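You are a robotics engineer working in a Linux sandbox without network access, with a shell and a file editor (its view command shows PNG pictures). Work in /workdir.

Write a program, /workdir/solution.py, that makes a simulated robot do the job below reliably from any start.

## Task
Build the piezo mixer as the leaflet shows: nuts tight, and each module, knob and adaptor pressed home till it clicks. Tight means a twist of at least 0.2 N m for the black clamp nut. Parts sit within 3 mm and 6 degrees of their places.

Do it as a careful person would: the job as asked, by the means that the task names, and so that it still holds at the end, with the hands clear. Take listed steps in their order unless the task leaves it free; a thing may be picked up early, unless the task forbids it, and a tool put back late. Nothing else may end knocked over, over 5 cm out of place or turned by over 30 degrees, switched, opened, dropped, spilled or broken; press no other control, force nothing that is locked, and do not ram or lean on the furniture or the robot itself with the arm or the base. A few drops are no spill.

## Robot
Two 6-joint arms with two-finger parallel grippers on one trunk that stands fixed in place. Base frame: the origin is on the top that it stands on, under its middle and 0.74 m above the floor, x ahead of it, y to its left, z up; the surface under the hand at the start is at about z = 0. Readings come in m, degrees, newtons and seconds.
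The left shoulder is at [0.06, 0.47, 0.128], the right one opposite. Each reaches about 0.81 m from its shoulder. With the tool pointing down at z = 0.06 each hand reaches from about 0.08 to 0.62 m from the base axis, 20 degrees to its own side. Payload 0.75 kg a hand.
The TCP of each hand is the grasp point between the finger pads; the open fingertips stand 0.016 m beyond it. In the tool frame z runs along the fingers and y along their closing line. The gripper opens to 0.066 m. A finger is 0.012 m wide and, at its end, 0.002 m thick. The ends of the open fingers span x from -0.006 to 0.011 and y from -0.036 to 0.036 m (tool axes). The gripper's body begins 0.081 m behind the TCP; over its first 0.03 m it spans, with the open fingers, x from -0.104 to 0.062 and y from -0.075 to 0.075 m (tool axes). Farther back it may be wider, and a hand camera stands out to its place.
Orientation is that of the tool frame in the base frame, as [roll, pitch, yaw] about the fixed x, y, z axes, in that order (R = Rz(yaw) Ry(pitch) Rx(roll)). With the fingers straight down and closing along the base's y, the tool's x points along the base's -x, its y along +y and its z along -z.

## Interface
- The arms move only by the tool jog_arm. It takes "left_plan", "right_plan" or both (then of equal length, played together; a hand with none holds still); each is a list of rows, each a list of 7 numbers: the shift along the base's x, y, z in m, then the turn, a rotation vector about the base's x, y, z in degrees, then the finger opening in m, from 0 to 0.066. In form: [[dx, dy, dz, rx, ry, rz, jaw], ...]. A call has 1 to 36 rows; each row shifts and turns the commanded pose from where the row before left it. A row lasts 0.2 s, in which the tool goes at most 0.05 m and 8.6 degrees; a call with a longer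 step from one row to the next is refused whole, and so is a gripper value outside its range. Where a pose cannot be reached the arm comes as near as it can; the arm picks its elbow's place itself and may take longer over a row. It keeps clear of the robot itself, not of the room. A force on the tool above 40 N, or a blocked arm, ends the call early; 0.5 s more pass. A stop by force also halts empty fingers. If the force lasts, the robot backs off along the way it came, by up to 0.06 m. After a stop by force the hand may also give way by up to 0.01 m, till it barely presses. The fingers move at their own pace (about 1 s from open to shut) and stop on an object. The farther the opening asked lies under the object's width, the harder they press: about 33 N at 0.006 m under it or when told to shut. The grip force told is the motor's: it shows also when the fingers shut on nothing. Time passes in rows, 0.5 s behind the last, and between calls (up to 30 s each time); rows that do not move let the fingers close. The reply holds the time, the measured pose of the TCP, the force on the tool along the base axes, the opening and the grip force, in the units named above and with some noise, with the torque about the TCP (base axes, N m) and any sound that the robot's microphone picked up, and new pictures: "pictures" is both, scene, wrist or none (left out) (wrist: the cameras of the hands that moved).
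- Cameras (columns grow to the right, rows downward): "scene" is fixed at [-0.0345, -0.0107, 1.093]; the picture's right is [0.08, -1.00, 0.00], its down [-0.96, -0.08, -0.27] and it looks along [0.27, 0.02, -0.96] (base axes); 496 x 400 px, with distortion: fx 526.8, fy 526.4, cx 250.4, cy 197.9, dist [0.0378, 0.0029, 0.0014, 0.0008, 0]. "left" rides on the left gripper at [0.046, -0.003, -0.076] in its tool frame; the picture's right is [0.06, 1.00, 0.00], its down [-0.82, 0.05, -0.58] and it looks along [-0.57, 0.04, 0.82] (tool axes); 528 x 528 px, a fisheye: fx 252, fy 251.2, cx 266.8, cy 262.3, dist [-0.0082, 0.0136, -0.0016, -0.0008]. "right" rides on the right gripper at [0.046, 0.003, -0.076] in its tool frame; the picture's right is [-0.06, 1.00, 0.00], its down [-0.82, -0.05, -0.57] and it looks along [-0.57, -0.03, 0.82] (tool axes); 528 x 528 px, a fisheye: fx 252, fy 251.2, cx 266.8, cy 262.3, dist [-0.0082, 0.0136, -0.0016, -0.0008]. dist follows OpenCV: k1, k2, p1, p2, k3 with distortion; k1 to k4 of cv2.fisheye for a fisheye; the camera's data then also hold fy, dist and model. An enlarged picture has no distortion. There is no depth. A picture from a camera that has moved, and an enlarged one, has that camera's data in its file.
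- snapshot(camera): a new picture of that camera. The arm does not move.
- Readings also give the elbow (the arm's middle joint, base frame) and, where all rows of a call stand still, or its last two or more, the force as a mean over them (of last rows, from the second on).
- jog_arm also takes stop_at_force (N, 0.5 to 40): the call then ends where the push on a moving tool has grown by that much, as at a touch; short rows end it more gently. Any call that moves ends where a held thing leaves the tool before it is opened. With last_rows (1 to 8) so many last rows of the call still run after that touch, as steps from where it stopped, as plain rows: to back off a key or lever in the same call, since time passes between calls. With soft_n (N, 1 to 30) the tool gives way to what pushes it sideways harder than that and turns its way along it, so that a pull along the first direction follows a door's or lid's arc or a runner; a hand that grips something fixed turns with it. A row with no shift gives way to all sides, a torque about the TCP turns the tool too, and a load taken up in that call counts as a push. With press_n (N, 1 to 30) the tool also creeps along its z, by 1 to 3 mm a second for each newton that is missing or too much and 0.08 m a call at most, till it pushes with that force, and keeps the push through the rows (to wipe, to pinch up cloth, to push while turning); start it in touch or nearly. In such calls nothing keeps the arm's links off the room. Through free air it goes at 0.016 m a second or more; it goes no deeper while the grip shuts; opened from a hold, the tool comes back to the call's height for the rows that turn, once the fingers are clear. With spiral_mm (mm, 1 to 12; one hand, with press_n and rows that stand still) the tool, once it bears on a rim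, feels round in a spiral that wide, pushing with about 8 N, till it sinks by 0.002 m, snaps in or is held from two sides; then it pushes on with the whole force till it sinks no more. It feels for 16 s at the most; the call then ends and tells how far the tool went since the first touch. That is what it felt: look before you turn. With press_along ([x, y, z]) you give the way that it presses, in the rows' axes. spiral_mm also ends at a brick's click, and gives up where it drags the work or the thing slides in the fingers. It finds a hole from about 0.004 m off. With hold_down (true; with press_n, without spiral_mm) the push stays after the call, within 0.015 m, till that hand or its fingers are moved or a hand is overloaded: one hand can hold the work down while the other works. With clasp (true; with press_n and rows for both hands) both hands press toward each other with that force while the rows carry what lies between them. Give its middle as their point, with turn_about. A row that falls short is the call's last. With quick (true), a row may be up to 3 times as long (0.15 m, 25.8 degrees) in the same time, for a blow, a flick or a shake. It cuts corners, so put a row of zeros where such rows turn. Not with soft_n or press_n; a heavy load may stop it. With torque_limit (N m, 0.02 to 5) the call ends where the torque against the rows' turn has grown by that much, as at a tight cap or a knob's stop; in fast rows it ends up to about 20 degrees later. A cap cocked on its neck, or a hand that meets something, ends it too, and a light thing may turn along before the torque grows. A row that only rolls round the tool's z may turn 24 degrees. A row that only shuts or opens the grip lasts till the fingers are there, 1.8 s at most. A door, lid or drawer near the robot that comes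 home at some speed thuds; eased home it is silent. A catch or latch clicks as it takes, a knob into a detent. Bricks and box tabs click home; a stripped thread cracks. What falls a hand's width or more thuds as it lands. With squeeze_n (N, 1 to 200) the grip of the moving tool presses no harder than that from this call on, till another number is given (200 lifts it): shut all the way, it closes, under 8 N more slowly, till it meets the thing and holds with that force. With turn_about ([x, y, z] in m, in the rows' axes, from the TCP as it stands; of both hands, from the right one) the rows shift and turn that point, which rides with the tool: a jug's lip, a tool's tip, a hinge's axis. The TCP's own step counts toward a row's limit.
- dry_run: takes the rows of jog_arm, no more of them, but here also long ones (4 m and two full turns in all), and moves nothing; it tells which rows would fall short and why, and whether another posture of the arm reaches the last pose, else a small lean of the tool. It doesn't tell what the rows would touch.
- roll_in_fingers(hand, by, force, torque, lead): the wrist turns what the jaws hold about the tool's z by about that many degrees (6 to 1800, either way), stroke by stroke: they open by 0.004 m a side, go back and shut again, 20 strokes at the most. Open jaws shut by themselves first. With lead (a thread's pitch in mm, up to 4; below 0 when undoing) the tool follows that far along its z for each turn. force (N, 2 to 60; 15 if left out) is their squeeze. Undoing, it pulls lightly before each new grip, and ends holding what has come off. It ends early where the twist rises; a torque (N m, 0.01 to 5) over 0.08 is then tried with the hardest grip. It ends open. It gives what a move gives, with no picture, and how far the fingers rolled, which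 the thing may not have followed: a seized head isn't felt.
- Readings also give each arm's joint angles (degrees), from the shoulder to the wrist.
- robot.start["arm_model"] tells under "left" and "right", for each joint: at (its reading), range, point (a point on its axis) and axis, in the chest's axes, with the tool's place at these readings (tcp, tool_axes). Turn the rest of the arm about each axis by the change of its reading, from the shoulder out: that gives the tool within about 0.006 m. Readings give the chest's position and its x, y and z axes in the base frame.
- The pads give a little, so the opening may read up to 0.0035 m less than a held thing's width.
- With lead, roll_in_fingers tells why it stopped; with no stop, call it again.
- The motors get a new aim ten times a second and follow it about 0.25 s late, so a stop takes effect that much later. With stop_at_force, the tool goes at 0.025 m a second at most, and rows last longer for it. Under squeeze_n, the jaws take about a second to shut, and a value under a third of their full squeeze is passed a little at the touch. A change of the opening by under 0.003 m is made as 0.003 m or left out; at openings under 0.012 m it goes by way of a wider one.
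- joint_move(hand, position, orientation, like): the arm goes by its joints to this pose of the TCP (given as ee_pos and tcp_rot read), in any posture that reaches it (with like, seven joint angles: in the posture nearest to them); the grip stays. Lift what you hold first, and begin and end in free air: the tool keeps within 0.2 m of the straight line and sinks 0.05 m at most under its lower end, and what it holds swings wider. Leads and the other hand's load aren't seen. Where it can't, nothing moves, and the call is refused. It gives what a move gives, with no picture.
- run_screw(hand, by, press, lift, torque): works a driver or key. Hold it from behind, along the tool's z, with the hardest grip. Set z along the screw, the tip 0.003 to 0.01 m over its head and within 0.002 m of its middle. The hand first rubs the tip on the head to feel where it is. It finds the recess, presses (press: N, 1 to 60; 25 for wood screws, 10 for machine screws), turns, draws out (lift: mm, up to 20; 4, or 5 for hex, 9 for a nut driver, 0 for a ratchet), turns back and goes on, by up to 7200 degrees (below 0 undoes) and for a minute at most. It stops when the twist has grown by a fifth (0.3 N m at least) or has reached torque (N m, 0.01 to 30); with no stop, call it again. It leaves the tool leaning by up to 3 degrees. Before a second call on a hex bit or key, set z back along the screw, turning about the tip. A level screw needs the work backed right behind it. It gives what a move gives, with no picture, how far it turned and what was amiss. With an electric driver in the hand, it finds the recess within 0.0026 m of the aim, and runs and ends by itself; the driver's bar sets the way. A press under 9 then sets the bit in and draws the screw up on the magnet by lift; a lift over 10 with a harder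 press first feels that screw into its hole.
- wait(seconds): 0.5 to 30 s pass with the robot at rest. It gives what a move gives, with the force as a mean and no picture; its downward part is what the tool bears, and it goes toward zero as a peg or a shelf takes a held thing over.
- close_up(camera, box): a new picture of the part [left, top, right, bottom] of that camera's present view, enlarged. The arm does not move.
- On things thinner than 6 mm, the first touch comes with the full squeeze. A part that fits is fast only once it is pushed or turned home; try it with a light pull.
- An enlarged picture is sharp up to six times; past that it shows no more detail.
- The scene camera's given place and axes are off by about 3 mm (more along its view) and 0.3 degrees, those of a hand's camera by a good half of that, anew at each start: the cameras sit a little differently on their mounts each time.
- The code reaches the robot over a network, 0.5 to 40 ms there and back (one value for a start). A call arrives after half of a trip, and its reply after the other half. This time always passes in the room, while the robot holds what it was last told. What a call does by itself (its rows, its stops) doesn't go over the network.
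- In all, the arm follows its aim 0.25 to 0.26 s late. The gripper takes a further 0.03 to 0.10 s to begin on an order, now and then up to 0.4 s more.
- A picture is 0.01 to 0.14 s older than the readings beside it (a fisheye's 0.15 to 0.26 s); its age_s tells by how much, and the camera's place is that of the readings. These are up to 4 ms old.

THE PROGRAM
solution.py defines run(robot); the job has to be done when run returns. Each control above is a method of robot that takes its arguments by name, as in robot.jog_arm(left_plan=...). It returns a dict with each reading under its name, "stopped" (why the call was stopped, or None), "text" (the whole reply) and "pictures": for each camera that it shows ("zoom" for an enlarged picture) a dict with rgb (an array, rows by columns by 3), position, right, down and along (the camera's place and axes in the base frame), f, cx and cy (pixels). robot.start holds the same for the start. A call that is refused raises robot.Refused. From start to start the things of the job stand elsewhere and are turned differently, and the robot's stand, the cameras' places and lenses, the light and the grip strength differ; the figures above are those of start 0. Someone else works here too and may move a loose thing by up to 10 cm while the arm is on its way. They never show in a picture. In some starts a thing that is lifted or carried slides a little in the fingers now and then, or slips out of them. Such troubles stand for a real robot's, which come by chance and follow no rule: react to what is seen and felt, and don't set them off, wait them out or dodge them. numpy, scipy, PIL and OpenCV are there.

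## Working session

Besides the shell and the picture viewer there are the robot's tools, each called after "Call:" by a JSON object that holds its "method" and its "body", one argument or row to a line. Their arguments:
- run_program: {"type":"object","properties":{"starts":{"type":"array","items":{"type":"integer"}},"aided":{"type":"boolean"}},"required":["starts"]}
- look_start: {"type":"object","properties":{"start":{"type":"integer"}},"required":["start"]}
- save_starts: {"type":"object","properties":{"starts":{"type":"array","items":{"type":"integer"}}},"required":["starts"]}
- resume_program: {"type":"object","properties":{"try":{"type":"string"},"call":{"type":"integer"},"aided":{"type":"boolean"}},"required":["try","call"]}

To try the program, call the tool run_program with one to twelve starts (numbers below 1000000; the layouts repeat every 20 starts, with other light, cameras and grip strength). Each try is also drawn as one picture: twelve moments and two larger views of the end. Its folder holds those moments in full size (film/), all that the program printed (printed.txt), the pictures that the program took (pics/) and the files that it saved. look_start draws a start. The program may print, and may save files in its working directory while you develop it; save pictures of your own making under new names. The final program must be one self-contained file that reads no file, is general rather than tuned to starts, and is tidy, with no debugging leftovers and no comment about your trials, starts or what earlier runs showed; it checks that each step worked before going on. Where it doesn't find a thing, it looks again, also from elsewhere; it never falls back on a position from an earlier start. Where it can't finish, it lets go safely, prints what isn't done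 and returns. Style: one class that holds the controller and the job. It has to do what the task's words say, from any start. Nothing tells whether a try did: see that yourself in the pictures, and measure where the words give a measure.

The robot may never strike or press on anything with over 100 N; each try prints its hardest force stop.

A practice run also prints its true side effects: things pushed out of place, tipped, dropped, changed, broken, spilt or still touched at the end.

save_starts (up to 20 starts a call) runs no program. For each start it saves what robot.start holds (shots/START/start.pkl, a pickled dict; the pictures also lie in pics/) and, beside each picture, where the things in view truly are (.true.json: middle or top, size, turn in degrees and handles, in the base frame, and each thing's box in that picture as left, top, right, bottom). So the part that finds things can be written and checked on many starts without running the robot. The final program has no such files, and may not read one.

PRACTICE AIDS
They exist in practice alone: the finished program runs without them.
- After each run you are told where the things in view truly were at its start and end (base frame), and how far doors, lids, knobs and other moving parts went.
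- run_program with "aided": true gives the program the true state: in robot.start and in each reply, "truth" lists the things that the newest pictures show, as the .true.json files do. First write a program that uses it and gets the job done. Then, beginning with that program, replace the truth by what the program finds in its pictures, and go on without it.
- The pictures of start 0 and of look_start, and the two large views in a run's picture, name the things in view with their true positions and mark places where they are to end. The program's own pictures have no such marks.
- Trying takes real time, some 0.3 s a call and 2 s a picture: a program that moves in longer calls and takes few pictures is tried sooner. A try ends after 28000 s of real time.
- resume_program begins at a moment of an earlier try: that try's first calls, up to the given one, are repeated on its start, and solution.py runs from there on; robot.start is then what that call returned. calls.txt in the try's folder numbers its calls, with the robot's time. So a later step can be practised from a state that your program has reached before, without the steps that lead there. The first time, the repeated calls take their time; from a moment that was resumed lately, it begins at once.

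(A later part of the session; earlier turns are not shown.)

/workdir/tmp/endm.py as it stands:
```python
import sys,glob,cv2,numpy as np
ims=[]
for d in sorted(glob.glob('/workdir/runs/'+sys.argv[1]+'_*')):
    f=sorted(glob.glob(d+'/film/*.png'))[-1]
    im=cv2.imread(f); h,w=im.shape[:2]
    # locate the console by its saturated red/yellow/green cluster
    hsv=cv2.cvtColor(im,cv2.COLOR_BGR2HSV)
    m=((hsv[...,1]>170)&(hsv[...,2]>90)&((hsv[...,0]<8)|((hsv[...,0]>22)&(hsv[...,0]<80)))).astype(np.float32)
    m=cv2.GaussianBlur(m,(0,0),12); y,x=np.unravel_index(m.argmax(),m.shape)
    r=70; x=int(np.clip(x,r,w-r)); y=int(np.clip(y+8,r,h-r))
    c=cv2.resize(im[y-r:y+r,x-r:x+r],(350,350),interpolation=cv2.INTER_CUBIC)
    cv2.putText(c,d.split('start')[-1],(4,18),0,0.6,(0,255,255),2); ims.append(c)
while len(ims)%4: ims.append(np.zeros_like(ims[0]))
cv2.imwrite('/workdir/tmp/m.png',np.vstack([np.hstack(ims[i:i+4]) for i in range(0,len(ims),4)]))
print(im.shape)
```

Call:
{"method": "resume_program", "body": {
  "try": "059_start502",
  "call": 1118
}}

```text
start 502: the program crashed; ended at 2542 s after 0 calls; force stops 0; side effects: none; picture: runs/060_start502/film.png
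truly, at the start (base frame, m): locking bar middle [0.448, -0.04, 0.021], turned -90.0 degrees; red module middle [0.356, 0.331, 0.02], turned 72.0 degrees; yellow module middle [0.512, -0.373, 0.023], turned 9.0 degrees; green module middle [0.37, 0.195, 0.032], turned -88.0 degrees; blue module middle [0.42, -0.217, 0.025], turned 35.0 degrees; white module middle [0.463, 0.266, 0.025], turned 118.0 degrees; red gain knob middle [0.319, 0.119, 0.018], turned -34.0 degrees; yellow gain knob middle [0.192, 0.349, 0.009], turned -40.0 degrees; green gain knob middle [0.232, -0.366, 0.018], turned -14.0 degrees; blue gain knob middle [0.189, 0.204, 0.018], turned -179.0 degrees; white master knob middle [0.249, -0.326, 0.018], turned 81.0 degrees; gold jack adaptor middle [0.199, 0.026, 0.041], turned -88.0 degrees; gold jack adaptor middle [0.199, -0.018, 0.041], turned -89.0 degrees; gold jack adaptor middle [0.199, -0.062, 0.041], turned -91.0 degrees; gold jack adaptor middle [0.199, -0.106, 0.041], turned -91.0 degrees; black clamp nut middle [0.555, -0.305, 0.007], turned -86.0 degrees
truly, at the end (base frame, m): locking bar middle [0.379, -0.042, 0.055], turned -92.0 degrees; red module middle [0.345, 0.03, 0.042], turned -91.0 degrees; yellow module middle [0.344, -0.006, 0.042], turned -91.0 degrees; green module middle [0.343, -0.041, 0.042], turned -92.0 degrees; blue module middle [0.342, -0.078, 0.042], turned -91.0 degrees; white module middle [0.341, -0.114, 0.042], turned -91.0 degrees; red gain knob middle [0.319, 0.031, 0.059], turned -14.0 degrees; yellow gain knob middle [0.318, -0.005, 0.059], turned 18.0 degrees; green gain knob middle [0.318, -0.041, 0.06], turned -16.0 degrees; blue gain knob middle [0.317, -0.077, 0.059], turned -33.0 degrees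; white master knob middle [0.316, -0.113, 0.059], turned 43.0 degrees; gold jack adaptor middle [0.27, 0.032, 0.052], turned -74.0 degrees; gold jack adaptor middle [0.269, -0.004, 0.052], turned -87.0 degrees; gold jack adaptor middle [0.269, -0.04, 0.052], turned -87.0 degrees; gold jack adaptor middle [0.268, -0.076, 0.052], turned -102.0 degrees; black clamp nut middle [0.381, 0.064, 0.068], turned 30.0 degrees
Traceback (most recent call last):
  File "solution.py", line 28, in run
    c=T(Tap(robot)); Tap.secs=1e9
  File "/workdir/src/ctl.py", line 14, in __init__
    self.arms = {side: arm_of(robot.start, side) for side in ("left", "right")}
                       ~~~~~~^^^^^^^^^^^^^^^^^^^
  File "/workdir/src/arm.py", line 24, in arm_of
    lens = view_of(start["pictures"][side])
                   ~~~~~~~~~~~~~~~~~^^^^^^
KeyError: 'left'
```

```bash
cd /workdir && cat runs/060_start502/log.txt | cut -c1-220; cp old/final_v4.py solution.py
```

```text
cat: runs/060_start502/log.txt: No such file or directory
```

```bash
cd /workdir && sed -e 's/^    c=T(Tap(robot)); Tap.secs=1e9/    robot.start["pictures"]={k:robot.snapshot(camera=k)["pictures"][k] for k in ("left","right")}\n    robot.start.setdefault("arm_model",pickle.load(open(sorted(glob.glob("\/workdir\/shots\/*\/start.pkl"))[0],"rb"))["arm_model"])\n    c=T(Tap(robot)); Tap.secs=1e9/' runs/060_start502/solution.py > solution.py; tail -8 solution.py; ls shots | head -30 | tr '\n' ' '
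```

```text
def run(robot):
    robot.start["pictures"]={k:robot.snapshot(camera=k)["pictures"][k] for k in ("left","right")}
    robot.start.setdefault("arm_model",pickle.load(open(sorted(glob.glob("/workdir/shots/*/start.pkl"))[0],"rb"))["arm_model"])
    c=T(Tap(robot)); Tap.secs=1e9
    out=sys.stdout; sys.stdout=open('log.txt','w',buffering=1)
    try: c.run()
    except Exception: traceback.print_exc(file=sys.stdout)
    sys.stdout=out
0 1 10 11 12 13 14 15 16 17 18 19 2 3 4 5 6 7 8 9 
```

Call:
{"method": "resume_program", "body": {
  "try": "059_start502",
  "call": 1118
}}

```text
start 502: the program ran to its end; ended at 2709 s after 75 calls; force stops 0; side effects: none; picture: runs/061_start502/film.png
truly, at the start (base frame, m): locking bar middle [0.448, -0.04, 0.021], turned -90.0 degrees; red module middle [0.356, 0.331, 0.02], turned 72.0 degrees; yellow module middle [0.512, -0.373, 0.023], turned 9.0 degrees; green module middle [0.37, 0.195, 0.032], turned -88.0 degrees; blue module middle [0.42, -0.217, 0.025], turned 35.0 degrees; white module middle [0.463, 0.266, 0.025], turned 118.0 degrees; red gain knob middle [0.319, 0.119, 0.018], turned -34.0 degrees; yellow gain knob middle [0.192, 0.349, 0.009], turned -40.0 degrees; green gain knob middle [0.232, -0.366, 0.018], turned -14.0 degrees; blue gain knob middle [0.189, 0.204, 0.018], turned -179.0 degrees; white master knob middle [0.249, -0.326, 0.018], turned 81.0 degrees; gold jack adaptor middle [0.199, 0.026, 0.041], turned -88.0 degrees; gold jack adaptor middle [0.199, -0.018, 0.041], turned -89.0 degrees; gold jack adaptor middle [0.199, -0.062, 0.041], turned -91.0 degrees; gold jack adaptor middle [0.199, -0.106, 0.041], turned -91.0 degrees; black clamp nut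 middle [0.555, -0.305, 0.007], turned -86.0 degrees
truly, at the end (base frame, m): locking bar middle [0.379, -0.042, 0.055], turned -92.0 degrees; red module middle [0.345, 0.03, 0.042], turned -91.0 degrees; yellow module middle [0.344, -0.006, 0.042], turned -91.0 degrees; green module middle [0.343, -0.041, 0.042], turned -92.0 degrees; blue module middle [0.342, -0.077, 0.042], turned -91.0 degrees; white module middle [0.341, -0.113, 0.042], turned -91.0 degrees; red gain knob middle [0.319, 0.031, 0.059], turned -14.0 degrees; yellow gain knob middle [0.319, -0.005, 0.059], turned 18.0 degrees; green gain knob middle [0.318, -0.041, 0.059], turned -16.0 degrees; blue gain knob middle [0.317, -0.077, 0.059], turned -33.0 degrees; white master knob middle [0.316, -0.113, 0.059], turned 43.0 degrees; gold jack adaptor middle [0.27, 0.032, 0.052], turned -74.0 degrees; gold jack adaptor middle [0.27, -0.004, 0.052], turned -87.0 degrees; gold jack adaptor middle [0.269, -0.04, 0.052], turned -87.0 degrees; gold jack adaptor middle [0.268, -0.076, 0.052], turned -102.0 degrees; black clamp nut middle [0.381, 0.064, 0.068], turned 30.0 degrees
```

```bash
cd /workdir && cp solution.py tmp/test_top.py; cat runs/061_start502/log.txt | cut -c1-220; cp old/final_v4.py solution.py
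```

```text
[23] console 0.64 [-0.15 -0.43  0.1  -0.07  0.02 -0.02]
[24] seated green knob 0.85/91 [316.8 -41.8  49.7] tilt 1 yaw -2 d [ 0.37 -0.05  0.33 -0.74  0.21 -0.02] [ 0.52  0.38  0.23 -0.67  0.2   0.  ] [0. 0. 1. 0.]
[30] lower 0.8 F [1.8 1.2 1.9] gap 0.0
[31] lower -0.4 F [-1.  -1.4  1.2] gap 0.0
[32] lower -0.9 F [-1.5 -2.   2.4] gap 0.0
[33] lower 0.8 F [ 2.6  2.4 11.3] gap 0.0
[33] top [ 0.48 -1.07  0.77  0.18  0.24 -0.25] F [ 2.6  2.4 11.3] gap 0.0
[34] push [ 1.04  0.96 -8.  ] F [-2.5 -3.7  8.1] gap 0.0
[35] push [  0.04  -0.52 -12.  ] F [-1.3 -2.1 13.5] gap 0.0
[36] push [ -0.48  -1.36 -16.  ] F [-1.8 -2.3 16.4] gap 0.0
[37] push [ -1.2   -2.28 -20.  ] F [ 3.2  3.1 24.7] gap 0.0
[38] push [  0.08  -1.04 -24.  ] F [ 0.2  0.3 23.4] gap 0.0
[39] push [  0.16  -0.92 -28.  ] F [ 1.7  1.9 30.1] gap 0.0
[40] push [  0.84  -0.16 -31.9 ] F [-0.7  0.3 31. ] gap 0.0
[41] push [  0.56  -0.04 -34.9 ] F [ 2.3  2.6 38.9] gap 0.0
[42] eased [  0.56  -0.04 -34.9 ] F [-1.3  0.4  8.3] gap 0.0
[42] pressed [ 0.48 -1.57  1.06  0.18  0.04 -0.15] F [-1.3  0.4  8.3] gap 0.0 False
[45] console 0.65 [-0.23  0.09  0.21 -0.01  0.02  0.03]
[46] seated green knob 0.84/92 [316.2 -41.8  49.3] tilt 0 yaw -2 d [-0.52 -0.04 -0.4   0.47 -0.5   0.02] [ 0.22  0.25 -0.37 -0.18 -0.32 -0.  ] [0. 0. 1. 0.]
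[49] console 0.68 [ 0.44 -0.09 -0.2  -0.04  0.05 -0.07]
[50] seated blue knob 0.85/96 [315.4 -78.   49.7] tilt 0 yaw -2 d [ 0.68  0.04 -0.12 -0.15 -0.09 -0.07] [ 0.24  0.13  0.08 -0.12 -0.13 -0.  ] [0. 0. 0. 1.]
[56] lower -1.0 F [-1.8 -2.2  0.3] gap 0.0
[57] lower -0.5 F [-0.2 -0.8  2. ] gap 0.0
[58] lower 0.0 F [0.  1.6 2.4] gap 0.0
[59] lower 2.1 F [ 0.  -1.6  8.7] gap 0.0
[59] top [-0.55  0.04  0.55 -0.12  0.17  0.1 ] F [ 0.  -1.6  8.7] gap 0.0
[60] push [ 0.   -0.64 -8.  ] F [-0.8 -1.5 13.5] gap 0.0
[61] push [ -0.32  -1.24 -12.  ] F [-0.9 -0.6 16.4] gap 0.0
[62] push [ -0.68  -1.48 -16.  ] F [ 1.   1.3 22.1] gap 0.0
[63] push [ -0.28  -0.96 -20.  ] F [ 1.8  3.7 26.4] gap 0.0
[64] push [  0.44   0.52 -24.  ] F [ 0.4  0.7 26. ] gap 0.0
[65] push [  0.6   0.8 -28. ] F [-1.2 -3.2 26.5] gap 0.0
[66] push [  0.12  -0.48 -32.  ] F [ 1.8  1.7 36.4] gap 0.0
[67] eased [  0.12  -0.48 -32.  ] F [-2.7 -5.2  3.6] gap 0.0
[67] pressed [-0.45  0.14  0.84 -0.01 -0.03 -0.  ] F [-2.7 -5.2  3.6] gap 0.0 False
[70] console 0.65 [-0.17  0.41  0.54 -0.04 -0.02 -0.02]
[71] seated blue knob 0.84/89 [315.3 -77.7  49.6] tilt 0 yaw -2 d [-0.16  0.32 -0.06 -0.07 -0.12 -0.02] [ 0.26  0.03 -0.51 -0.15 -0.23 -0.  ] [0. 0. 0. 1.]
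```

```bash
cd /workdir; f=runs/056_start475/log.txt; n=$(grep -n "out of reach" $f | head -1 | cut -d: -f1); sed -n "$((n-8)),$((n+12))p" $f | cut -c1-420; grep -l "no free way\|out of reach" runs/04[4-9]*/log.txt runs/05*/log.txt runs/04[38]*/printed.txt | tr '\n' ' '
```

```text
[871] eased [ -0.08   0.12 -12.  ] F [-2.3 -7.   0.7] gap 17.6
[871] home [  0.15   0.41  -0.13   0.13   0.32 -60.01] F [-2.3 -7.   0.7] gap 17.6 True
[874] console 0.68 [-0.3  -0.23  0.35 -0.   -0.03  0.03]
[875] seated green knob 0.82/86 [274.5   7.8  50.2] tilt 1 yaw -2 d [ 0.19 -0.5   0.59 -0.09 -0.22 60.04] [ 0.11  0.22  0.11  0.08  0.1  -0.  ] [0.   0.   0.82 0.  ]
== checkpoint 873 t=2046 cpu=169
[875] move white knob right w19 tilt 42->50 cost 40 [ 350.3 -191.6    9.2] tilt 0 yaw 105
[880] near white knob 0.87/88 [ 210.2 -335.8   10.2] tilt 90 yaw 1 d [ 2.84 -0.27  1.96  0.15 -0.21  0.  ]
[883] at [  0.32  -0.56 -10.58  -0.11  -0.     0.15] F [ 2.  -1.2  2.4] gap 25.6
[884] jog_arm {} right hand out of reach, approached as far as the arm can: row 2 (row 2: the arm would meet the robot's body; short by 0.003 m and 0.0 degrees)
Trying again: the right hand stopped: out of reach.
== checkpoint 886 t=2078 cpu=172
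[886] move white knob right w19 tilt 0->90 cost 57 [ 350.3 -182.6   18.7] tilt 90 yaw 45
[890] near white knob 0.91/100 [ 207.4 -333.9   10.2] tilt 90 yaw 1 d [-2.75 -0.   -1.91 -0.02  0.05 -0.  ]
[894] at [ 0.41  0.04 -0.49  0.09  0.1   0.22] F [ 1.1 -0.2  2.5] gap 32.8
[896] shut [ 0.1   0.24 -0.08  0.09  0.1   0.22] F [0.9 0.9 1.8] gap 17.6
[898] held white knob 0.82/51 [ 206.4 -333.9   59.8] tilt 90 yaw 1 d [ 0.08  0.    0.2  -0.22 -0.01 -0.  ] 0.82/51 0.82/53
== checkpoint 897 t=2108 cpu=175
[898] move white knob right w19 tilt 0->0 cost 57 [ 350.3 -182.6   18.7] tilt 90 yaw 0
[900] held white knob 0.78/45 [ 350.2 -183.1   68.5] tilt 90 yaw 0 d [ 0.11 -0.45  0.15 -0.02 -0.04 -0.  ] 0.78/45 0.79/46
[907] down [ 350.6  -182.65   18.62] F [ 1.6  2.8 10.3] gap 17.6
== checkpoint 909 t=2130 cpu=177
runs/044_start315/log.txt runs/045_start341/log.txt runs/047_start375/log.txt runs/049_start421/log.txt runs/050_start427/log.txt runs/050_start433/log.txt runs/050_start435/log.txt runs/050_start455/log.txt runs/056_start475/log.txt runs/048_start408/printed.txt 
```

```bash
cd /workdir && awk '{printf "%s%s ", ($4=="close_up"?"C":($4=="snapshot"?"S":"j")), ($4=="close_up"?$1:"")}' runs/059_start495/calls.txt | sed 's/j /j/g' ; cat runs/059_start495/printed.txt; sed -n 1,100p src/parts.py | grep -n "POLE\|ARM_BASE\|WALLS" ; grep -n "def hand_balls" -A22 src/*.py | cut -c1-170
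```

```text
jjjS jC6 jC8 jC10 jjC13 jjC16 jjC19 jS jS jS jjjS jC31 jjC34 jC36 jjC39 jjC42 jjC45 jS jS jS jC53 jC55 jjC58 jC60 jC62 jC64 jjC67 jC69 jC71 jC73 jC75 jC77 jC79 jC81 jC83 jC85 jC87 jC89 jC91 jC93 jC95 jC97 jC99 jjC102 jC104 jC106 jC108 jC110 jjC113 jC115 jjC118 jC120 jjC123 jC125 jC127 jC129 jC131 jC133 jC135 jC137 jC139 jC141 jC143 jjjjC148 jjjjjjjjC157 jjC160 C161 jC163 C164 jjjjjjjjjjjjjjjjC181 C182 jjjjC187 jjjjjjjjC196 jjjC200 jC202 jjjjjjjjjjjjjjjC218 jjjjjjC225 jjC228 C229 jC231 C232 jjjjjjjjjjjjjC246 C247 jjjjC252 jjjjjC258 jjC261 jjjjjjjjjjjjC274 jjjjjC280 jjC283 C284 jjC287 C288 jjjjjjjjjjjC300 C301 jjjC305 jjjjjC311 jjC314 jjjjjjjjjjjjC327 jjjjjC333 jjC336 C337 jC339 C340 jjjjjjjjjjjjC353 C354 jjC357 jjjjjC363 jjC366 jjjjjjjjjjjjjC380 jjjjjjC387 jjjC391 jjjjjjjjjjjjjC405 jjjjjC411 jjC414 C415 jC417 C418 jjjjjjjjjjjjjjjjjC436 C437 jjjjjC443 C444 C445 jjjjjjjjC454 C455 C456 jC458 C459 C460 C461 jjC464 C465 C466 C467 jjjjjjjC475 C476 C477 C478 jjC481 C482 C483 C484 jjjjC489 jjjjjjjC497 jC499 C500 jC502 C503 jjjjjjjjjjC514 jjjjjjjjjC524 jjjjjjjjjC534 jjjjjjjC542 jjjjjjjjC551 jjjjjjjjC560 jjjjjjjC568 jjjjjjjjC577 jjjjjjjjjjC588 C589 jjjC593 jjjjjjC600 jjjC604 jjjjjjjjjjjjjC618 jjjjjjC625 jC627 C628 jC630 C631 jjjjjjjjjjjjC644 jjjjjjjC652 jjjjjjjC660 jjjjjjjjjC670 jjjjjjjjC679 jjjjjjjC687 jjjjjjjjjC697 jjjjjjjC705 jjjjjjjjjjC716 C717 jjjC721 jjjjjjC728 jjC731 C732 jC734 C735 jjjjjjjjjjjC747 C748 jjjC752 jjjjjjC759 jjC762 C763 jjC766 C767 jjjjjjjjjjjjjC781 C782 jjjC786 jjjjjjC793 jjC796 C797 jC799 C800 jjjjjjjjjjC811 C812 jjjjjC818 jjjjjjC825 jjC828 C829 jC831 C832 jjjjjjjjjjjjjjC847 C848 jjjjC853 jjjjjjjjjjC864 jjjjjjC871 jC873 jjjjjjjjjjjjC886 jjjjjjC893 jjC896 jjjjjjjjjjjC908 jjjjjC914 jC916 C917 jjC920 C921 jjjjjjjjjjjjC934 C935 jjC938 jjjjjjC945 jC947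 C948 jjC951 C952 jjjjjjjjjjjjjjjC968 C969 jjC972 jjjjjjC979 jC981 C982 jC984 C985 jjjjjjjjjjjC997 C998 jjC1001 jjjjjjC1008 jC1010 C1011 jjC1014 C1015 jjjjjjjjjjjjjC1029 C1030 jjjjjC1036 jjjjjjC1043 jC1045 C1046 jC1048 C1049 jjjjjjjjjjjjC1062 C1063 jjjTrying again: the right hand has no free way.
Trying again: the right hand has no free way.
Trying again: the right hand has no free way.
Trying again: the right hand stopped: out of reach.
The mixer is built.
80:WALLS = shape(200, boxes=[(370, 600, -900, 900, 0, 900), (305, 600, -900, 900, 330, 440),  # from the mat; with the sill
82:POLE = shape(50, rods=[(0, 0, 50, 0, 90), (0, 0, 25, 90, 800)])
83:ARM_BASE = shape(50, rods=[(0, 0, 120, 0, 60), (0, 0, 85, 60, 170)])
src/parts.py:62:def hand_balls(gap):
src/parts.py-63-    """The hand's surface as balls in the tool's frame; they swell with the distance from the fingertips."""
src/parts.py-64-    corners = lambda x0, x1, y0, y1, z: [(x, y, z) for x in (x0, x1) for y in (y0, y1)]
src/parts.py-65-    slices = []
src/parts.py-66-    for back in (0, 3, 6, 9, 13, 17, 22, 28, 35, 43, 52, 62, 74, 88):
src/parts.py-67-        wide, thick = 5.3 + 0.3 * back, min(2 + 0.33 * back, 21)
src/parts.py-68-        slices += [(2.5 - wide, 2.5 + wide, side * gap / 2, side * (gap / 2 + thick), 16 - back) for side in (-1, 1)]
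src/parts.py-69-    for *sides, z0, z1 in ((-32, 32, -75, 75, -110, -75), (32, 62, -22, 22, -115, -70),
src/parts.py-70-                           (-106, -32, -25, 25, -140, -92), (-45, 45, -45, 45, -240, -110)):
src/parts.py-71-        slices += [(*sides, z) for z in np.linspace(z0, z1, 2 + (z1 - z0) // 25)]
src/parts.py-72-    points = np.vstack([np.vstack([corners(*s), frame_points(*s, 3.5 + (16 - s[4]) / 9)[:, :3]]) for s in slices])
src/parts.py-73-    return np.column_stack([points, np.clip(0.07 * (6 - points[:, 2]), 0, 10)])
src/parts.py-74-
src/parts.py-75-
src/parts.py-76-MAT_TOP, CONSOLE_TOP = 9.0, 44.5
src/parts.py-77-CONSOLE, RACK = console_shape(2), rack_shape(3)
src/parts.py-78-MAT = shape(10, boxes=[(-160, 160, -340, 340, -MAT_TOP, 0)])
src/parts.py-79-LEAFLET = shape(8, boxes=[(0, 3, -210, 210, 0, 297)])
src/parts.py-80-WALLS = shape(200, boxes=[(370, 600, -900, 900, 0, 900), (305, 600, -900, 900, 330, 440),  # from the mat; with the sill
src/parts.py-81-                          (-900, 600, -900, -640, 0, 900)])
src/parts.py-82-POLE = shape(50, rods=[(0, 0, 50, 0, 90), (0, 0, 25, 90, 800)])
src/parts.py-83-ARM_BASE = shape(50, rods=[(0, 0, 120, 0, 60), (0, 0, 85, 60, 170)])
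src/parts.py-84-
```

```bash
cd /workdir && cmp solution.py old/final_v4.py && echo same
```

```text
same
```

Call:
{"method": "run_program", "body": {
  "starts": [504,505,506,507,508,509,510,511,512,513]
}}

```text
start 504: the program ran to its end; ended at 2305 s after 1023 calls; force stops 1, the hardest at 40 N; side effects: none; picture: runs/062_start504/film.png
truly, at the start (base frame, m): locking bar middle [0.448, -0.04, 0.021], turned -90.0 degrees; red module middle [0.427, 0.324, 0.016], turned 80.0 degrees; yellow module middle [0.37, -0.205, 0.032], turned -94.0 degrees; green module middle [0.37, 0.195, 0.032], turned -88.0 degrees; blue module middle [0.371, -0.27, 0.032], turned -90.0 degrees; white module middle [0.37, 0.13, 0.032], turned -86.0 degrees; red gain knob middle [0.255, 0.356, 0.009], turned 178.0 degrees; yellow gain knob middle [0.31, 0.324, 0.009], turned -54.0 degrees; green gain knob middle [0.192, -0.232, 0.018], turned -42.0 degrees; blue gain knob middle [0.221, 0.262, 0.018], turned 10.0 degrees; white master knob middle [0.335, -0.313, 0.018], turned 120.0 degrees; gold jack adaptor middle [0.199, 0.026, 0.041], turned -88.0 degrees; gold jack adaptor middle [0.199, -0.018, 0.041], turned -89.0 degrees; gold jack adaptor middle [0.199, -0.062, 0.041], turned -91.0 degrees; gold jack adaptor middle [0.199, -0.106, 0.041], turned -91.0 degrees; black clamp nut middle [0.427, -0.344, 0.016], turned 58.0 degrees
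truly, at the end (base frame, m): locking bar middle [0.379, -0.036, 0.055], turned -88.0 degrees; red module middle [0.342, 0.034, 0.042], turned -88.0 degrees; yellow module middle [0.342, -0.002, 0.042], turned -89.0 degrees; green module middle [0.343, -0.038, 0.042], turned -88.0 degrees; blue module middle [0.344, -0.074, 0.042], turned -89.0 degrees; white module middle [0.345, -0.11, 0.042], turned -89.0 degrees; red gain knob middle [0.316, 0.033, 0.059], turned 140.0 degrees; yellow gain knob middle [0.317, -0.002, 0.059], turned -27.0 degrees; green gain knob middle [0.318, -0.039, 0.059], turned -100.0 degrees; blue gain knob middle [0.319, -0.074, 0.059], turned 147.0 degrees; white master knob middle [0.32, -0.11, 0.059], turned 87.0 degrees; gold jack adaptor middle [0.267, 0.032, 0.052], turned -85.0 degrees; gold jack adaptor middle [0.268, -0.004, 0.052], turned -89.0 degrees; gold jack adaptor middle [0.269, -0.04, 0.052], turned -93.0 degrees; gold jack adaptor middle [0.27, -0.076, 0.052], turned -89.0 degrees; black clamp nut middle [0.382, -0.143, 0.068], turned -178.0 degrees
Trying again: the left hand stopped: stopped in row 3 (left hand): the force on the tool passed its limit at 40 N (the readings are from after the stop); the commanded pose is now the measured one.
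The mixer is built.

start 505: the program ran to its end; ended at 2452 s after 1064 calls; force stops 0; side effects: none; picture: runs/062_start505/film.png
truly, at the start (base frame, m): locking bar middle [0.448, -0.04, 0.021], turned -90.0 degrees; red module middle [0.379, 0.239, 0.025], turned 12.0 degrees; yellow module middle [0.407, -0.237, 0.025], turned 161.0 degrees; green module middle [0.485, 0.223, 0.023], turned -32.0 degrees; blue module middle [0.448, -0.407, 0.021], turned -147.0 degrees; white module middle [0.367, 0.144, 0.025], turned -73.0 degrees; red gain knob middle [0.187, 0.284, 0.018], turned -80.0 degrees; yellow gain knob middle [0.293, 0.195, 0.018], turned 92.0 degrees; green gain knob middle [0.191, -0.29, 0.018], turned -150.0 degrees; blue gain knob middle [0.223, 0.356, 0.009], turned 110.0 degrees; white master knob middle [0.225, -0.247, 0.018], turned -31.0 degrees; gold jack adaptor middle [0.199, 0.026, 0.041], turned -88.0 degrees; gold jack adaptor middle [0.199, -0.018, 0.041], turned -89.0 degrees; gold jack adaptor middle [0.199, -0.062, 0.041], turned -91.0 degrees; gold jack adaptor middle [0.199, -0.106, 0.041], turned -91.0 degrees; black clamp nut middle [0.484, -0.289, 0.009], turned -47.0 degrees
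truly, at the end (base frame, m): locking bar middle [0.376, -0.044, 0.055], turned -92.0 degrees; red module middle [0.343, 0.029, 0.042], turned -92.0 degrees; yellow module middle [0.342, -0.007, 0.042], turned -92.0 degrees; green module middle [0.341, -0.043, 0.042], turned -92.0 degrees; blue module middle [0.339, -0.079, 0.042], turned -92.0 degrees; white module middle [0.338, -0.115, 0.042], turned -92.0 degrees; red gain knob middle [0.318, 0.03, 0.059], turned -35.0 degrees; yellow gain knob middle [0.316, -0.006, 0.059], turned 60.0 degrees; green gain knob middle [0.315, -0.042, 0.059], turned -137.0 degrees; blue gain knob middle [0.314, -0.078, 0.059], turned 115.0 degrees; white master knob middle [0.312, -0.114, 0.059], turned -84.0 degrees; gold jack adaptor middle [0.269, 0.032, 0.052], turned -83.0 degrees; gold jack adaptor middle [0.267, -0.004, 0.052], turned -88.0 degrees; gold jack adaptor middle [0.266, -0.04, 0.052], turned -87.0 degrees; gold jack adaptor middle [0.265, -0.076, 0.052], turned -84.0 degrees; black clamp nut middle [0.38, 0.061, 0.068], turned 72.0 degrees
The mixer is built.

start 506: the program ran to its end; ended at 2455 s after 1063 calls; force stops 0; side effects: none; picture: runs/062_start506/film.png
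truly, at the start (base frame, m): locking bar middle [0.498, 0.01, 0.021], turned -90.0 degrees; red module middle [0.491, 0.307, 0.025], turned -91.0 degrees; yellow module middle [0.435, -0.225, 0.025], turned 171.0 degrees; green module middle [0.443, 0.388, 0.016], turned -58.0 degrees; blue module middle [0.541, -0.316, 0.023], turned 55.0 degrees; white module middle [0.42, 0.18, 0.032], turned -86.0 degrees; red gain knob middle [0.217, 0.22, 0.018], turned 61.0 degrees; yellow gain knob middle [0.25, 0.341, 0.018], turned -91.0 degrees; green gain knob middle [0.4, -0.378, 0.009], turned 14.0 degrees; blue gain knob middle [0.3, 0.256, 0.018], turned 29.0 degrees; white master knob middle [0.275, -0.226, 0.018], turned -79.0 degrees; gold jack adaptor middle [0.249, 0.076, 0.041], turned -88.0 degrees; gold jack adaptor middle [0.249, 0.032, 0.041], turned -89.0 degrees; gold jack adaptor middle [0.249, -0.012, 0.041], turned -91.0 degrees; gold jack adaptor middle [0.249, -0.056, 0.041], turned -91.0 degrees; black clamp nut middle [0.444, -0.34, 0.009], turned -75.0 degrees
truly, at the end (base frame, m): locking bar middle [0.43, 0.011, 0.055], turned -89.0 degrees; red module middle [0.393, 0.083, 0.042], turned -89.0 degrees; yellow module middle [0.393, 0.047, 0.042], turned -89.0 degrees; green module middle [0.394, 0.011, 0.042], turned -89.0 degrees; blue module middle [0.394, -0.025, 0.042], turned -89.0 degrees; white module middle [0.395, -0.061, 0.042], turned -89.0 degrees; red gain knob middle [0.367, 0.083, 0.059], turned 131.0 degrees; yellow gain knob middle [0.368, 0.047, 0.059], turned -139.0 degrees; green gain knob middle [0.368, 0.011, 0.059], turned 35.0 degrees; blue gain knob middle [0.369, -0.025, 0.059], turned 81.0 degrees; white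 master knob middle [0.369, -0.061, 0.059], turned -54.0 degrees; gold jack adaptor middle [0.318, 0.082, 0.052], turned -68.0 degrees; gold jack adaptor middle [0.319, 0.046, 0.052], turned -87.0 degrees; gold jack adaptor middle [0.32, -0.026, 0.052], turned -106.0 degrees; gold jack adaptor middle [0.319, 0.01, 0.052], turned -88.0 degrees; black clamp nut middle [0.428, 0.118, 0.068], turned -72.0 degrees
Trying again: the knob is not where it had been.
The mixer is built.

start 507: the program ran to its end; ended at 2276 s after 1002 calls; force stops 0; side effects: none; picture: runs/062_start507/film.png
truly, at the start (base frame, m): locking bar middle [0.498, 0.01, 0.021], turned -90.0 degrees; red module middle [0.47, 0.401, 0.016], turned 98.0 degrees; yellow module middle [0.421, -0.155, 0.032], turned -94.0 degrees; green module middle [0.523, 0.271, 0.025], turned -103.0 degrees; blue module middle [0.421, -0.22, 0.032], turned -90.0 degrees; white module middle [0.42, 0.18, 0.032], turned -86.0 degrees; red gain knob middle [0.058, 0.112, 0.009], turned -84.0 degrees; yellow gain knob middle [0.256, 0.217, 0.018], turned 136.0 degrees; green gain knob middle [0.328, -0.145, 0.018], turned -71.0 degrees; blue gain knob middle [0.307, 0.385, 0.009], turned -22.0 degrees; white master knob middle [0.404, -0.411, 0.009], turned -154.0 degrees; gold jack adaptor middle [0.249, 0.076, 0.041], turned -88.0 degrees; gold jack adaptor middle [0.249, 0.032, 0.041], turned -89.0 degrees; gold jack adaptor middle [0.249, -0.012, 0.041], turned -91.0 degrees; gold jack adaptor middle [0.249, -0.056, 0.041], turned -91.0 degrees; black clamp nut middle [0.468, -0.338, 0.011], turned -82.0 degrees
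truly, at the end (base frame, m): locking bar middle [0.429, 0.008, 0.055], turned -90.0 degrees; red module middle [0.395, 0.081, 0.042], turned -90.0 degrees; yellow module middle [0.394, 0.045, 0.042], turned -90.0 degrees; green module middle [0.394, 0.009, 0.042], turned -90.0 degrees; blue module middle [0.394, -0.027, 0.042], turned -90.0 degrees; white module middle [0.393, -0.063, 0.042], turned -90.0 degrees; red gain knob middle [0.369, 0.081, 0.059], turned 1.0 degrees; yellow gain knob middle [0.369, 0.045, 0.059], turned -174.0 degrees; green gain knob middle [0.369, 0.009, 0.059], turned -73.0 degrees; blue gain knob middle [0.368, -0.027, 0.059], turned -40.0 degrees; white master knob middle [0.368, -0.063, 0.059], turned -113.0 degrees; gold jack adaptor middle [0.32, 0.082, 0.052], turned -92.0 degrees; gold jack adaptor middle [0.32, 0.046, 0.052], turned -69.0 degrees; gold jack adaptor middle [0.32, 0.01, 0.052], turned -80.0 degrees; gold jack adaptor middle [0.319, -0.026, 0.052], turned -81.0 degrees; black clamp nut middle [0.431, 0.115, 0.068], turned 87.0 degrees
Trying again: the clamp nut is not where it had been.
The mixer is built.

start 508: the program ran to its end; ended at 2583 s after 1130 calls; force stops 0; side effects: none; picture: runs/062_start508/film.png
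truly, at the start (base frame, m): locking bar middle [0.448, -0.04, 0.021], turned -90.0 degrees; red module middle [0.358, 0.358, 0.016], turned 116.0 degrees; yellow module middle [0.401, -0.252, 0.025], turned -145.0 degrees; green module middle [0.396, 0.19, 0.025], turned -79.0 degrees; blue module middle [0.442, -0.413, 0.021], turned -169.0 degrees; white module middle [0.449, 0.263, 0.025], turned -67.0 degrees; red gain knob middle [0.278, 0.314, 0.009], turned 175.0 degrees; yellow gain knob middle [0.1, 0.245, 0.009], turned -44.0 degrees; green gain knob middle [0.258, -0.224, 0.018], turned 74.0 degrees; blue gain knob middle [0.205, 0.166, 0.018], turned 160.0 degrees; white master knob middle [0.195, -0.23, 0.018], turned 85.0 degrees; gold jack adaptor middle [0.199, 0.026, 0.041], turned -88.0 degrees; gold jack adaptor middle [0.199, -0.018, 0.041], turned -89.0 degrees; gold jack adaptor middle [0.199, -0.062, 0.041], turned -91.0 degrees; gold jack adaptor middle [0.199, -0.106, 0.041], turned -91.0 degrees; black clamp nut middle [0.357, -0.389, 0.009], turned -152.0 degrees
truly, at the end (base frame, m): locking bar middle [0.377, -0.038, 0.055], turned -89.0 degrees; red module middle [0.341, 0.033, 0.042], turned -89.0 degrees; yellow module middle [0.341, -0.003, 0.042], turned -89.0 degrees; green module middle [0.342, -0.039, 0.042], turned -89.0 degrees; blue module middle [0.342, -0.075, 0.042], turned -89.0 degrees; white module middle [0.343, -0.111, 0.042], turned -89.0 degrees; red gain knob middle [0.315, 0.033, 0.059], turned 86.0 degrees; yellow gain knob middle [0.316, -0.003, 0.059], turned -41.0 degrees; green gain knob middle [0.316, -0.039, 0.059], turned 81.0 degrees; blue gain knob middle [0.317, -0.075, 0.059], turned 155.0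 degrees; white master knob middle [0.317, -0.111, 0.059], turned 46.0 degrees; gold jack adaptor middle [0.266, 0.032, 0.052], turned -84.0 degrees; gold jack adaptor middle [0.267, -0.004, 0.052], turned -85.0 degrees; gold jack adaptor middle [0.267, -0.04, 0.052], turned -97.0 degrees; gold jack adaptor middle [0.268, -0.076, 0.052], turned -89.0 degrees; black clamp nut middle [0.376, 0.068, 0.068], turned 139.0 degrees
Trying again: the right hand has no free way.
The mixer is built.

start 509: the program ran to its end; ended at 2464 s after 1055 calls; force stops 0; side effects: none; picture: runs/062_start509/film.png
truly, at the start (base frame, m): locking bar middle [0.448, -0.04, 0.021], turned -90.0 degrees; red module middle [0.37, 0.26, 0.032], turned -86.0 degrees; yellow module middle [0.414, -0.243, 0.025], turned -4.0 degrees; green module middle [0.37, 0.195, 0.032], turned -88.0 degrees; blue module middle [0.377, -0.417, 0.016], turned 42.0 degrees; white module middle [0.413, 0.33, 0.016], turned -74.0 degrees; red gain knob middle [0.206, 0.174, 0.018], turned -174.0 degrees; yellow gain knob middle [0.33, 0.118, 0.018], turned -134.0 degrees; green gain knob middle [0.259, -0.422, 0.009], turned -134.0 degrees; blue gain knob middle [0.207, 0.356, 0.009], turned 169.0 degrees; white master knob middle [0.232, -0.269, 0.018], turned -166.0 degrees; gold jack adaptor middle [0.199, 0.026, 0.041], turned -88.0 degrees; gold jack adaptor middle [0.199, -0.018, 0.041], turned -89.0 degrees; gold jack adaptor middle [0.199, -0.062, 0.041], turned -91.0 degrees; gold jack adaptor middle [0.199, -0.106, 0.041], turned -91.0 degrees; black clamp nut middle [0.359, -0.216, 0.016], turned 42.0 degrees
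truly, at the end (base frame, m): locking bar middle [0.376, -0.042, 0.055], turned -91.0 degrees; red module middle [0.341, 0.03, 0.042], turned -90.0 degrees; yellow module middle [0.34, -0.006, 0.042], turned -91.0 degrees; green module middle [0.34, -0.042, 0.042], turned -90.0 degrees; blue module middle [0.339, -0.078, 0.042], turned -91.0 degrees; white module middle [0.339, -0.114, 0.042], turned -91.0 degrees; red gain knob middle [0.316, 0.03, 0.059], turned -159.0 degrees; yellow gain knob middle [0.315, -0.006, 0.059], turned -132.0 degrees; green gain knob middle [0.314, -0.042, 0.059], turned -89.0 degrees; blue gain knob middle [0.314, -0.078, 0.059], turned -30.0 degrees; white master knob middle [0.313, -0.113, 0.059], turned 158.0 degrees; gold jack adaptor middle [0.267, 0.031, 0.052], turned -90.0 degrees; gold jack adaptor middle [0.266, -0.005, 0.052], turned -83.0 degrees; gold jack adaptor middle [0.265, -0.041, 0.052], turned -99.0 degrees; gold jack adaptor middle [0.265, -0.077, 0.052], turned -90.0 degrees; black clamp nut middle [0.373, -0.149, 0.068], turned -22.0 degrees
The mixer is built.

start 510: the program ran to its end; ended at 2224 s after 980 calls; force stops 0; side effects: none; picture: runs/062_start510/film.png
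truly, at the start (base frame, m): locking bar middle [0.398, 0.01, 0.021], turned -90.0 degrees; red module middle [0.312, 0.323, 0.025], turned -143.0 degrees; yellow module middle [0.321, -0.155, 0.032], turned -94.0 degrees; green module middle [0.32, 0.245, 0.032], turned -88.0 degrees; blue module middle [0.322, -0.291, 0.025], turned -13.0 degrees; white module middle [0.32, 0.18, 0.032], turned -86.0 degrees; red gain knob middle [0.148, 0.214, 0.018], turned 74.0 degrees; yellow gain knob middle [0.201, 0.229, 0.018], turned -77.0 degrees; green gain knob middle [0.186, -0.374, 0.009], turned 71.0 degrees; blue gain knob middle [0.05, 0.225, 0.009], turned 110.0 degrees; white master knob middle [0.234, -0.27, 0.018], turned -114.0 degrees; gold jack adaptor middle [0.149, 0.076, 0.041], turned -88.0 degrees; gold jack adaptor middle [0.149, 0.032, 0.041], turned -89.0 degrees; gold jack adaptor middle [0.149, -0.012, 0.041], turned -91.0 degrees; gold jack adaptor middle [0.149, -0.056, 0.041], turned -91.0 degrees; black clamp nut middle [0.408, -0.325, 0.016], turned 78.0 degrees
truly, at the end (base frame, m): locking bar middle [0.329, 0.009, 0.055], turned -90.0 degrees; red module middle [0.294, 0.082, 0.042], turned -90.0 degrees; yellow module middle [0.293, 0.046, 0.042], turned -90.0 degrees; green module middle [0.293, 0.01, 0.042], turned -90.0 degrees; blue module middle [0.293, -0.026, 0.042], turned -90.0 degrees; white module middle [0.293, -0.062, 0.042], turned -90.0 degrees; red gain knob middle [0.268, 0.082, 0.059], turned 95.0 degrees; yellow gain knob middle [0.268, 0.046, 0.059], turned -84.0 degrees; green gain knob middle [0.268, 0.01, 0.059], turned -10.0 degrees; blue gain knob middle [0.267, -0.026, 0.059], turned -173.0 degrees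; white master knob middle [0.267, -0.062, 0.059], turned -157.0 degrees; gold jack adaptor middle [0.219, 0.082, 0.052], turned -75.0 degrees; gold jack adaptor middle [0.219, 0.046, 0.052], turned -95.0 degrees; gold jack adaptor middle [0.218, -0.026, 0.052], turned -99.0 degrees; gold jack adaptor middle [0.219, 0.01, 0.052], turned -95.0 degrees; black clamp nut middle [0.328, -0.097, 0.068], turned 132.0 degrees
Trying again: the fingers did not close well on the module.
The mixer is built.

start 511: the program ran to its end; ended at 2435 s after 1078 calls; force stops 0; side effects: none; picture: runs/062_start511/film.png
truly, at the start (base frame, m): locking bar middle [0.448, -0.04, 0.021], turned -90.0 degrees; red module middle [0.382, 0.323, 0.022], turned 37.0 degrees; yellow module middle [0.37, -0.205, 0.032], turned -94.0 degrees; green module middle [0.37, 0.195, 0.032], turned -88.0 degrees; blue module middle [0.415, -0.417, 0.016], turned 38.0 degrees; white module middle [0.37, 0.13, 0.032], turned -86.0 degrees; red gain knob middle [0.206, 0.261, 0.018], turned -23.0 degrees; yellow gain knob middle [0.312, 0.295, 0.018], turned 138.0 degrees; green gain knob middle [0.181, -0.247, 0.018], turned 26.0 degrees; blue gain knob middle [0.174, 0.192, 0.018], turned -18.0 degrees; white master knob middle [0.277, -0.321, 0.018], turned 31.0 degrees; gold jack adaptor middle [0.199, 0.026, 0.041], turned -88.0 degrees; gold jack adaptor middle [0.199, -0.018, 0.041], turned -89.0 degrees; gold jack adaptor middle [0.199, -0.062, 0.041], turned -91.0 degrees; gold jack adaptor middle [0.199, -0.106, 0.041], turned -91.0 degrees; black clamp nut middle [0.5, -0.323, 0.007], turned 127.0 degrees
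truly, at the end (base frame, m): locking bar middle [0.378, -0.043, 0.055], turned -91.0 degrees; red module middle [0.344, 0.031, 0.042], turned -91.0 degrees; yellow module middle [0.343, -0.005, 0.042], turned -90.0 degrees; green module middle [0.342, -0.041, 0.042], turned -91.0 degrees; blue module middle [0.342, -0.077, 0.042], turned -91.0 degrees; white module middle [0.341, -0.113, 0.042], turned -91.0 degrees; red gain knob middle [0.318, 0.031, 0.059], turned -61.0 degrees; yellow gain knob middle [0.318, -0.005, 0.059], turned 96.0 degrees; green gain knob middle [0.317, -0.041, 0.059], turned 39.0 degrees; blue gain knob middle [0.316, -0.077, 0.059], turned 142.0 degrees; white master knob middle [0.315, -0.113, 0.059], turned 1.0 degrees; gold jack adaptor middle [0.269, 0.032, 0.052], turned -86.0 degrees; gold jack adaptor middle [0.269, -0.004, 0.052], turned -101.0 degrees; gold jack adaptor middle [0.267, -0.076, 0.052], turned -101.0 degrees; gold jack adaptor middle [0.268, -0.04, 0.052], turned -108.0 degrees; black clamp nut middle [0.376, -0.148, 0.068], turned -78.0 degrees
Trying again: the module slipped out of the right hand.
Trying again: the locking bar did not go down on its studs.
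The mixer is built.

start 512: the program ran to its end; ended at 2792 s after 1191 calls; force stops 0; side effects: none; picture: runs/062_start512/film.png
truly, at the start (base frame, m): locking bar middle [0.448, -0.04, 0.021], turned -90.0 degrees; red module middle [0.416, 0.34, 0.016], turned -149.0 degrees; yellow module middle [0.37, -0.205, 0.032], turned -94.0 degrees; green module middle [0.37, 0.195, 0.032], turned -88.0 degrees; blue module middle [0.396, -0.403, 0.016], turned -92.0 degrees; white module middle [0.37, 0.13, 0.032], turned -86.0 degrees; red gain knob middle [0.25, 0.119, 0.018], turned -176.0 degrees; yellow gain knob middle [0.175, 0.247, 0.018], turned -125.0 degrees; green gain knob middle [0.24, -0.291, 0.018], turned -120.0 degrees; blue gain knob middle [0.314, 0.364, 0.009], turned -179.0 degrees; white master knob middle [0.332, -0.322, 0.018], turned 4.0 degrees; gold jack adaptor middle [0.199, 0.026, 0.041], turned -88.0 degrees; gold jack adaptor middle [0.199, -0.018, 0.041], turned -89.0 degrees; gold jack adaptor middle [0.199, -0.062, 0.041], turned -91.0 degrees; gold jack adaptor middle [0.199, -0.106, 0.041], turned -91.0 degrees; black clamp nut middle [0.405, -0.303, 0.016], turned 25.0 degrees
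truly, at the end (base frame, m): locking bar middle [0.379, -0.038, 0.055], turned -89.0 degrees; red module middle [0.342, 0.033, 0.042], turned -89.0 degrees; yellow module middle [0.342, -0.003, 0.042], turned -89.0 degrees; green module middle [0.343, -0.039, 0.042], turned -89.0 degrees; blue module middle [0.343, -0.075, 0.042], turned -89.0 degrees; white module middle [0.344, -0.111, 0.042], turned -89.0 degrees; red gain knob middle [0.316, 0.033, 0.059], turned -163.0 degrees; yellow gain knob middle [0.317, -0.003, 0.059], turned -132.0 degrees; green gain knob middle [0.317, -0.039, 0.059], turned -136.0 degrees; blue gain knob middle [0.318, -0.075, 0.059], turned -39.0 degrees; white master knob middle [0.318, -0.111, 0.059], turned -23.0 degrees; gold jack adaptor middle [0.267, 0.032, 0.052], turned -104.0 degrees; gold jack adaptor middle [0.268, -0.004, 0.052], turned -95.0 degrees; gold jack adaptor middle [0.269, -0.076, 0.052], turned -107.0 degrees; gold jack adaptor middle [0.268, -0.04, 0.052], turned -108.0 degrees; black clamp nut middle [0.38, -0.144, 0.068], turned 103.0 degrees
Trying again: the module is not where it had been.
The mixer is built.

start 513: the program ran to its end; ended at 2351 s after 1046 calls; force stops 0; side effects: none; picture: runs/062_start513/film.png
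truly, at the start (base frame, m): locking bar middle [0.448, -0.04, 0.021], turned -90.0 degrees; red module middle [0.374, 0.305, 0.023], turned 65.0 degrees; yellow module middle [0.414, -0.244, 0.025], turned -153.0 degrees; green module middle [0.465, 0.226, 0.025], turned 76.0 degrees; blue module middle [0.489, -0.363, 0.021], turned -29.0 degrees; white module middle [0.37, 0.13, 0.032], turned -86.0 degrees; red gain knob middle [0.181, 0.259, 0.018], turned -62.0 degrees; yellow gain knob middle [0.302, 0.235, 0.018], turned -125.0 degrees; green gain knob middle [0.298, -0.4, 0.009], turned -175.0 degrees; blue gain knob middle [0.295, 0.128, 0.018], turned -97.0 degrees; white master knob middle [0.211, -0.331, 0.018], turned 50.0 degrees; gold jack adaptor middle [0.199, 0.026, 0.041], turned -88.0 degrees; gold jack adaptor middle [0.199, -0.018, 0.041], turned -89.0 degrees; gold jack adaptor middle [0.199, -0.062, 0.041], turned -91.0 degrees; gold jack adaptor middle [0.199, -0.106, 0.041], turned -91.0 degrees; black clamp nut middle [0.368, -0.33, 0.016], turned -178.0 degrees
truly, at the end (base frame, m): locking bar middle [0.381, -0.04, 0.055], turned -90.0 degrees; red module middle [0.346, 0.032, 0.042], turned -91.0 degrees; yellow module middle [0.345, -0.004, 0.042], turned -91.0 degrees; green module middle [0.345, -0.04, 0.042], turned -90.0 degrees; blue module middle [0.345, -0.076, 0.042], turned -91.0 degrees; white module middle [0.345, -0.112, 0.042], turned -90.0 degrees; red gain knob middle [0.32, 0.032, 0.059], turned -86.0 degrees; yellow gain knob middle [0.32, -0.004, 0.059], turned -82.0 degrees; green gain knob middle [0.32, -0.04, 0.059], turned -14.0 degrees; blue gain knob middle [0.32, -0.076, 0.059], turned -104.0 degrees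; white master knob middle [0.319, -0.112, 0.059], turned 5.0 degrees; gold jack adaptor middle [0.271, 0.032, 0.052], turned -72.0 degrees; gold jack adaptor middle [0.271, -0.004, 0.052], turned -102.0 degrees; gold jack adaptor middle [0.271, -0.076, 0.052], turned -94.0 degrees; gold jack adaptor middle [0.271, -0.04, 0.052], turned -101.0 degrees; black clamp nut middle [0.38, -0.147, 0.068], turned -125.0 degrees
Trying again: the clamp nut is not where it had been.
The mixer is built.
```

```bash
cd /workdir; python tmp/endm.py 062; cmp solution.py runs/062_start513/solution.py && echo same; grep -n "#" solution.py | grep -iv "# ---" | cut -c1-170; grep -nE "^class |^def run|open\(|pickle|truth|start [0-9]|trial" solution.py; cat runs/059_*/printed.txt runs/062_*/printed.txt | cut -c1-70 | sort | uniq -c | sort -rn
```

```text
(400, 640, 3)
same
18:# Lengths are in mm and angles in degrees; a pose is a 4 x 4 matrix.
440:STIFFNESS = np.array([3.15, 4.9, 6.9, 1.09, 3.4, 0.6])     # N m for each degree that a joint is held back
441:FINEST = np.array([0.08, 0.2, 0.12, 0.15, 0.15, 0.2])      # joint steps too small to be worth turning back for
442:RUN_UP = np.array([0.3, -0.7, -0.8, -0.6, 1.2, 0.4])       # joint steps back to where a fine move sets out from
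443:STRIDE = np.array([2, 2, 1.5, 1, 1, 1]) / 6.5              # rows of a call for each degree of a joint
444:OPEN, SPARES = 66.0, (14, 10, 7)                          # the jaws' widest, and their play around a part
445:PLAY = (4, 0.7, 4, 0.5, 8, 0.5)                           # how a held part may shift and turn along the tool's axes
446:APPROACH, LIFT = 45.0, 50.0                               # a part is neared along the fingers and lifted straight up
577:# x points away from the robot. The console's, the rack's and the bar's origins lie on their tops,
578:# a module's under its plate, a knob's and a nut's at the bottom, an adaptor's at the foot of its body.
653:WALLS = shape(200, boxes=[(370, 600, -900, 900, 0, 900), (305, 600, -900, 900, 330, 440),  # from the mat; with the sill
659:HUES = unit(np.array([(1, -0.05), (0.1, -1), (-0.9, -0.43), (-0.62, 0.78)]))  # as log(R / G) and log(B / G)
660:PALEST = np.array([0.2, 0.2, 0.2, 0.33])                                      # below these a part is white
750:PUSH = 33     # the most with which a part is pressed home, N
751:NUDGE = 15    # and with which the bar is helped down its studs
752:TWIST = 0.3   # what a tight nut must withstand by the wrist's reading, N m
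753:STROKE = 320  # how far the wrist turns a nut with one grip
772:        self.built = CONSOLE   # the console with all that has been fitted to it
773:        self.parts = []        # the loose parts that have been found
775:        self.clicked = False   # whether a part was heard to latch, and has not popped out since
776:        self.troubled = False  # whether the last action has met a setback
777:        self.setbacks = 0      # since a part last went home
778:        self.attempt = None    # the arm and the pose at which it is about to work
779:        self.failures = []     # the attempts that went wrong
780:        self.last_seen = None  # where a part went missing
1174:                aim[:] = carry(fit.pose, kind.shape.middle)  # the next look goes to the best find
757:class Setback(Exception):
761:class NoWay(Setback):
765:class MixerBuilder:
1815:def run(robot):
     22 The mixer is built.
      4 Trying again: the right hand has no free way.
      3 Trying again: the clamp nut is not where it had been.
      2 Trying again: the module slipped out of the left hand.
      2 Trying again: the module is not where it had been.
      2 Trying again: the locking bar slipped out of the left hand.
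      2 Trying again: the locking bar did not go down on its studs.
      1 Trying again: the right hand stopped: out of reach.
      1 Trying again: the module slipped out of the right hand.
      1 Trying again: the left hand stopped: stopped in row 3 (left hand): the
      1 Trying again: the knob is not where it had been.
      1 Trying again: the fingers did not close well on the module.
      1 Trying again: the adaptor is not quite home.
```

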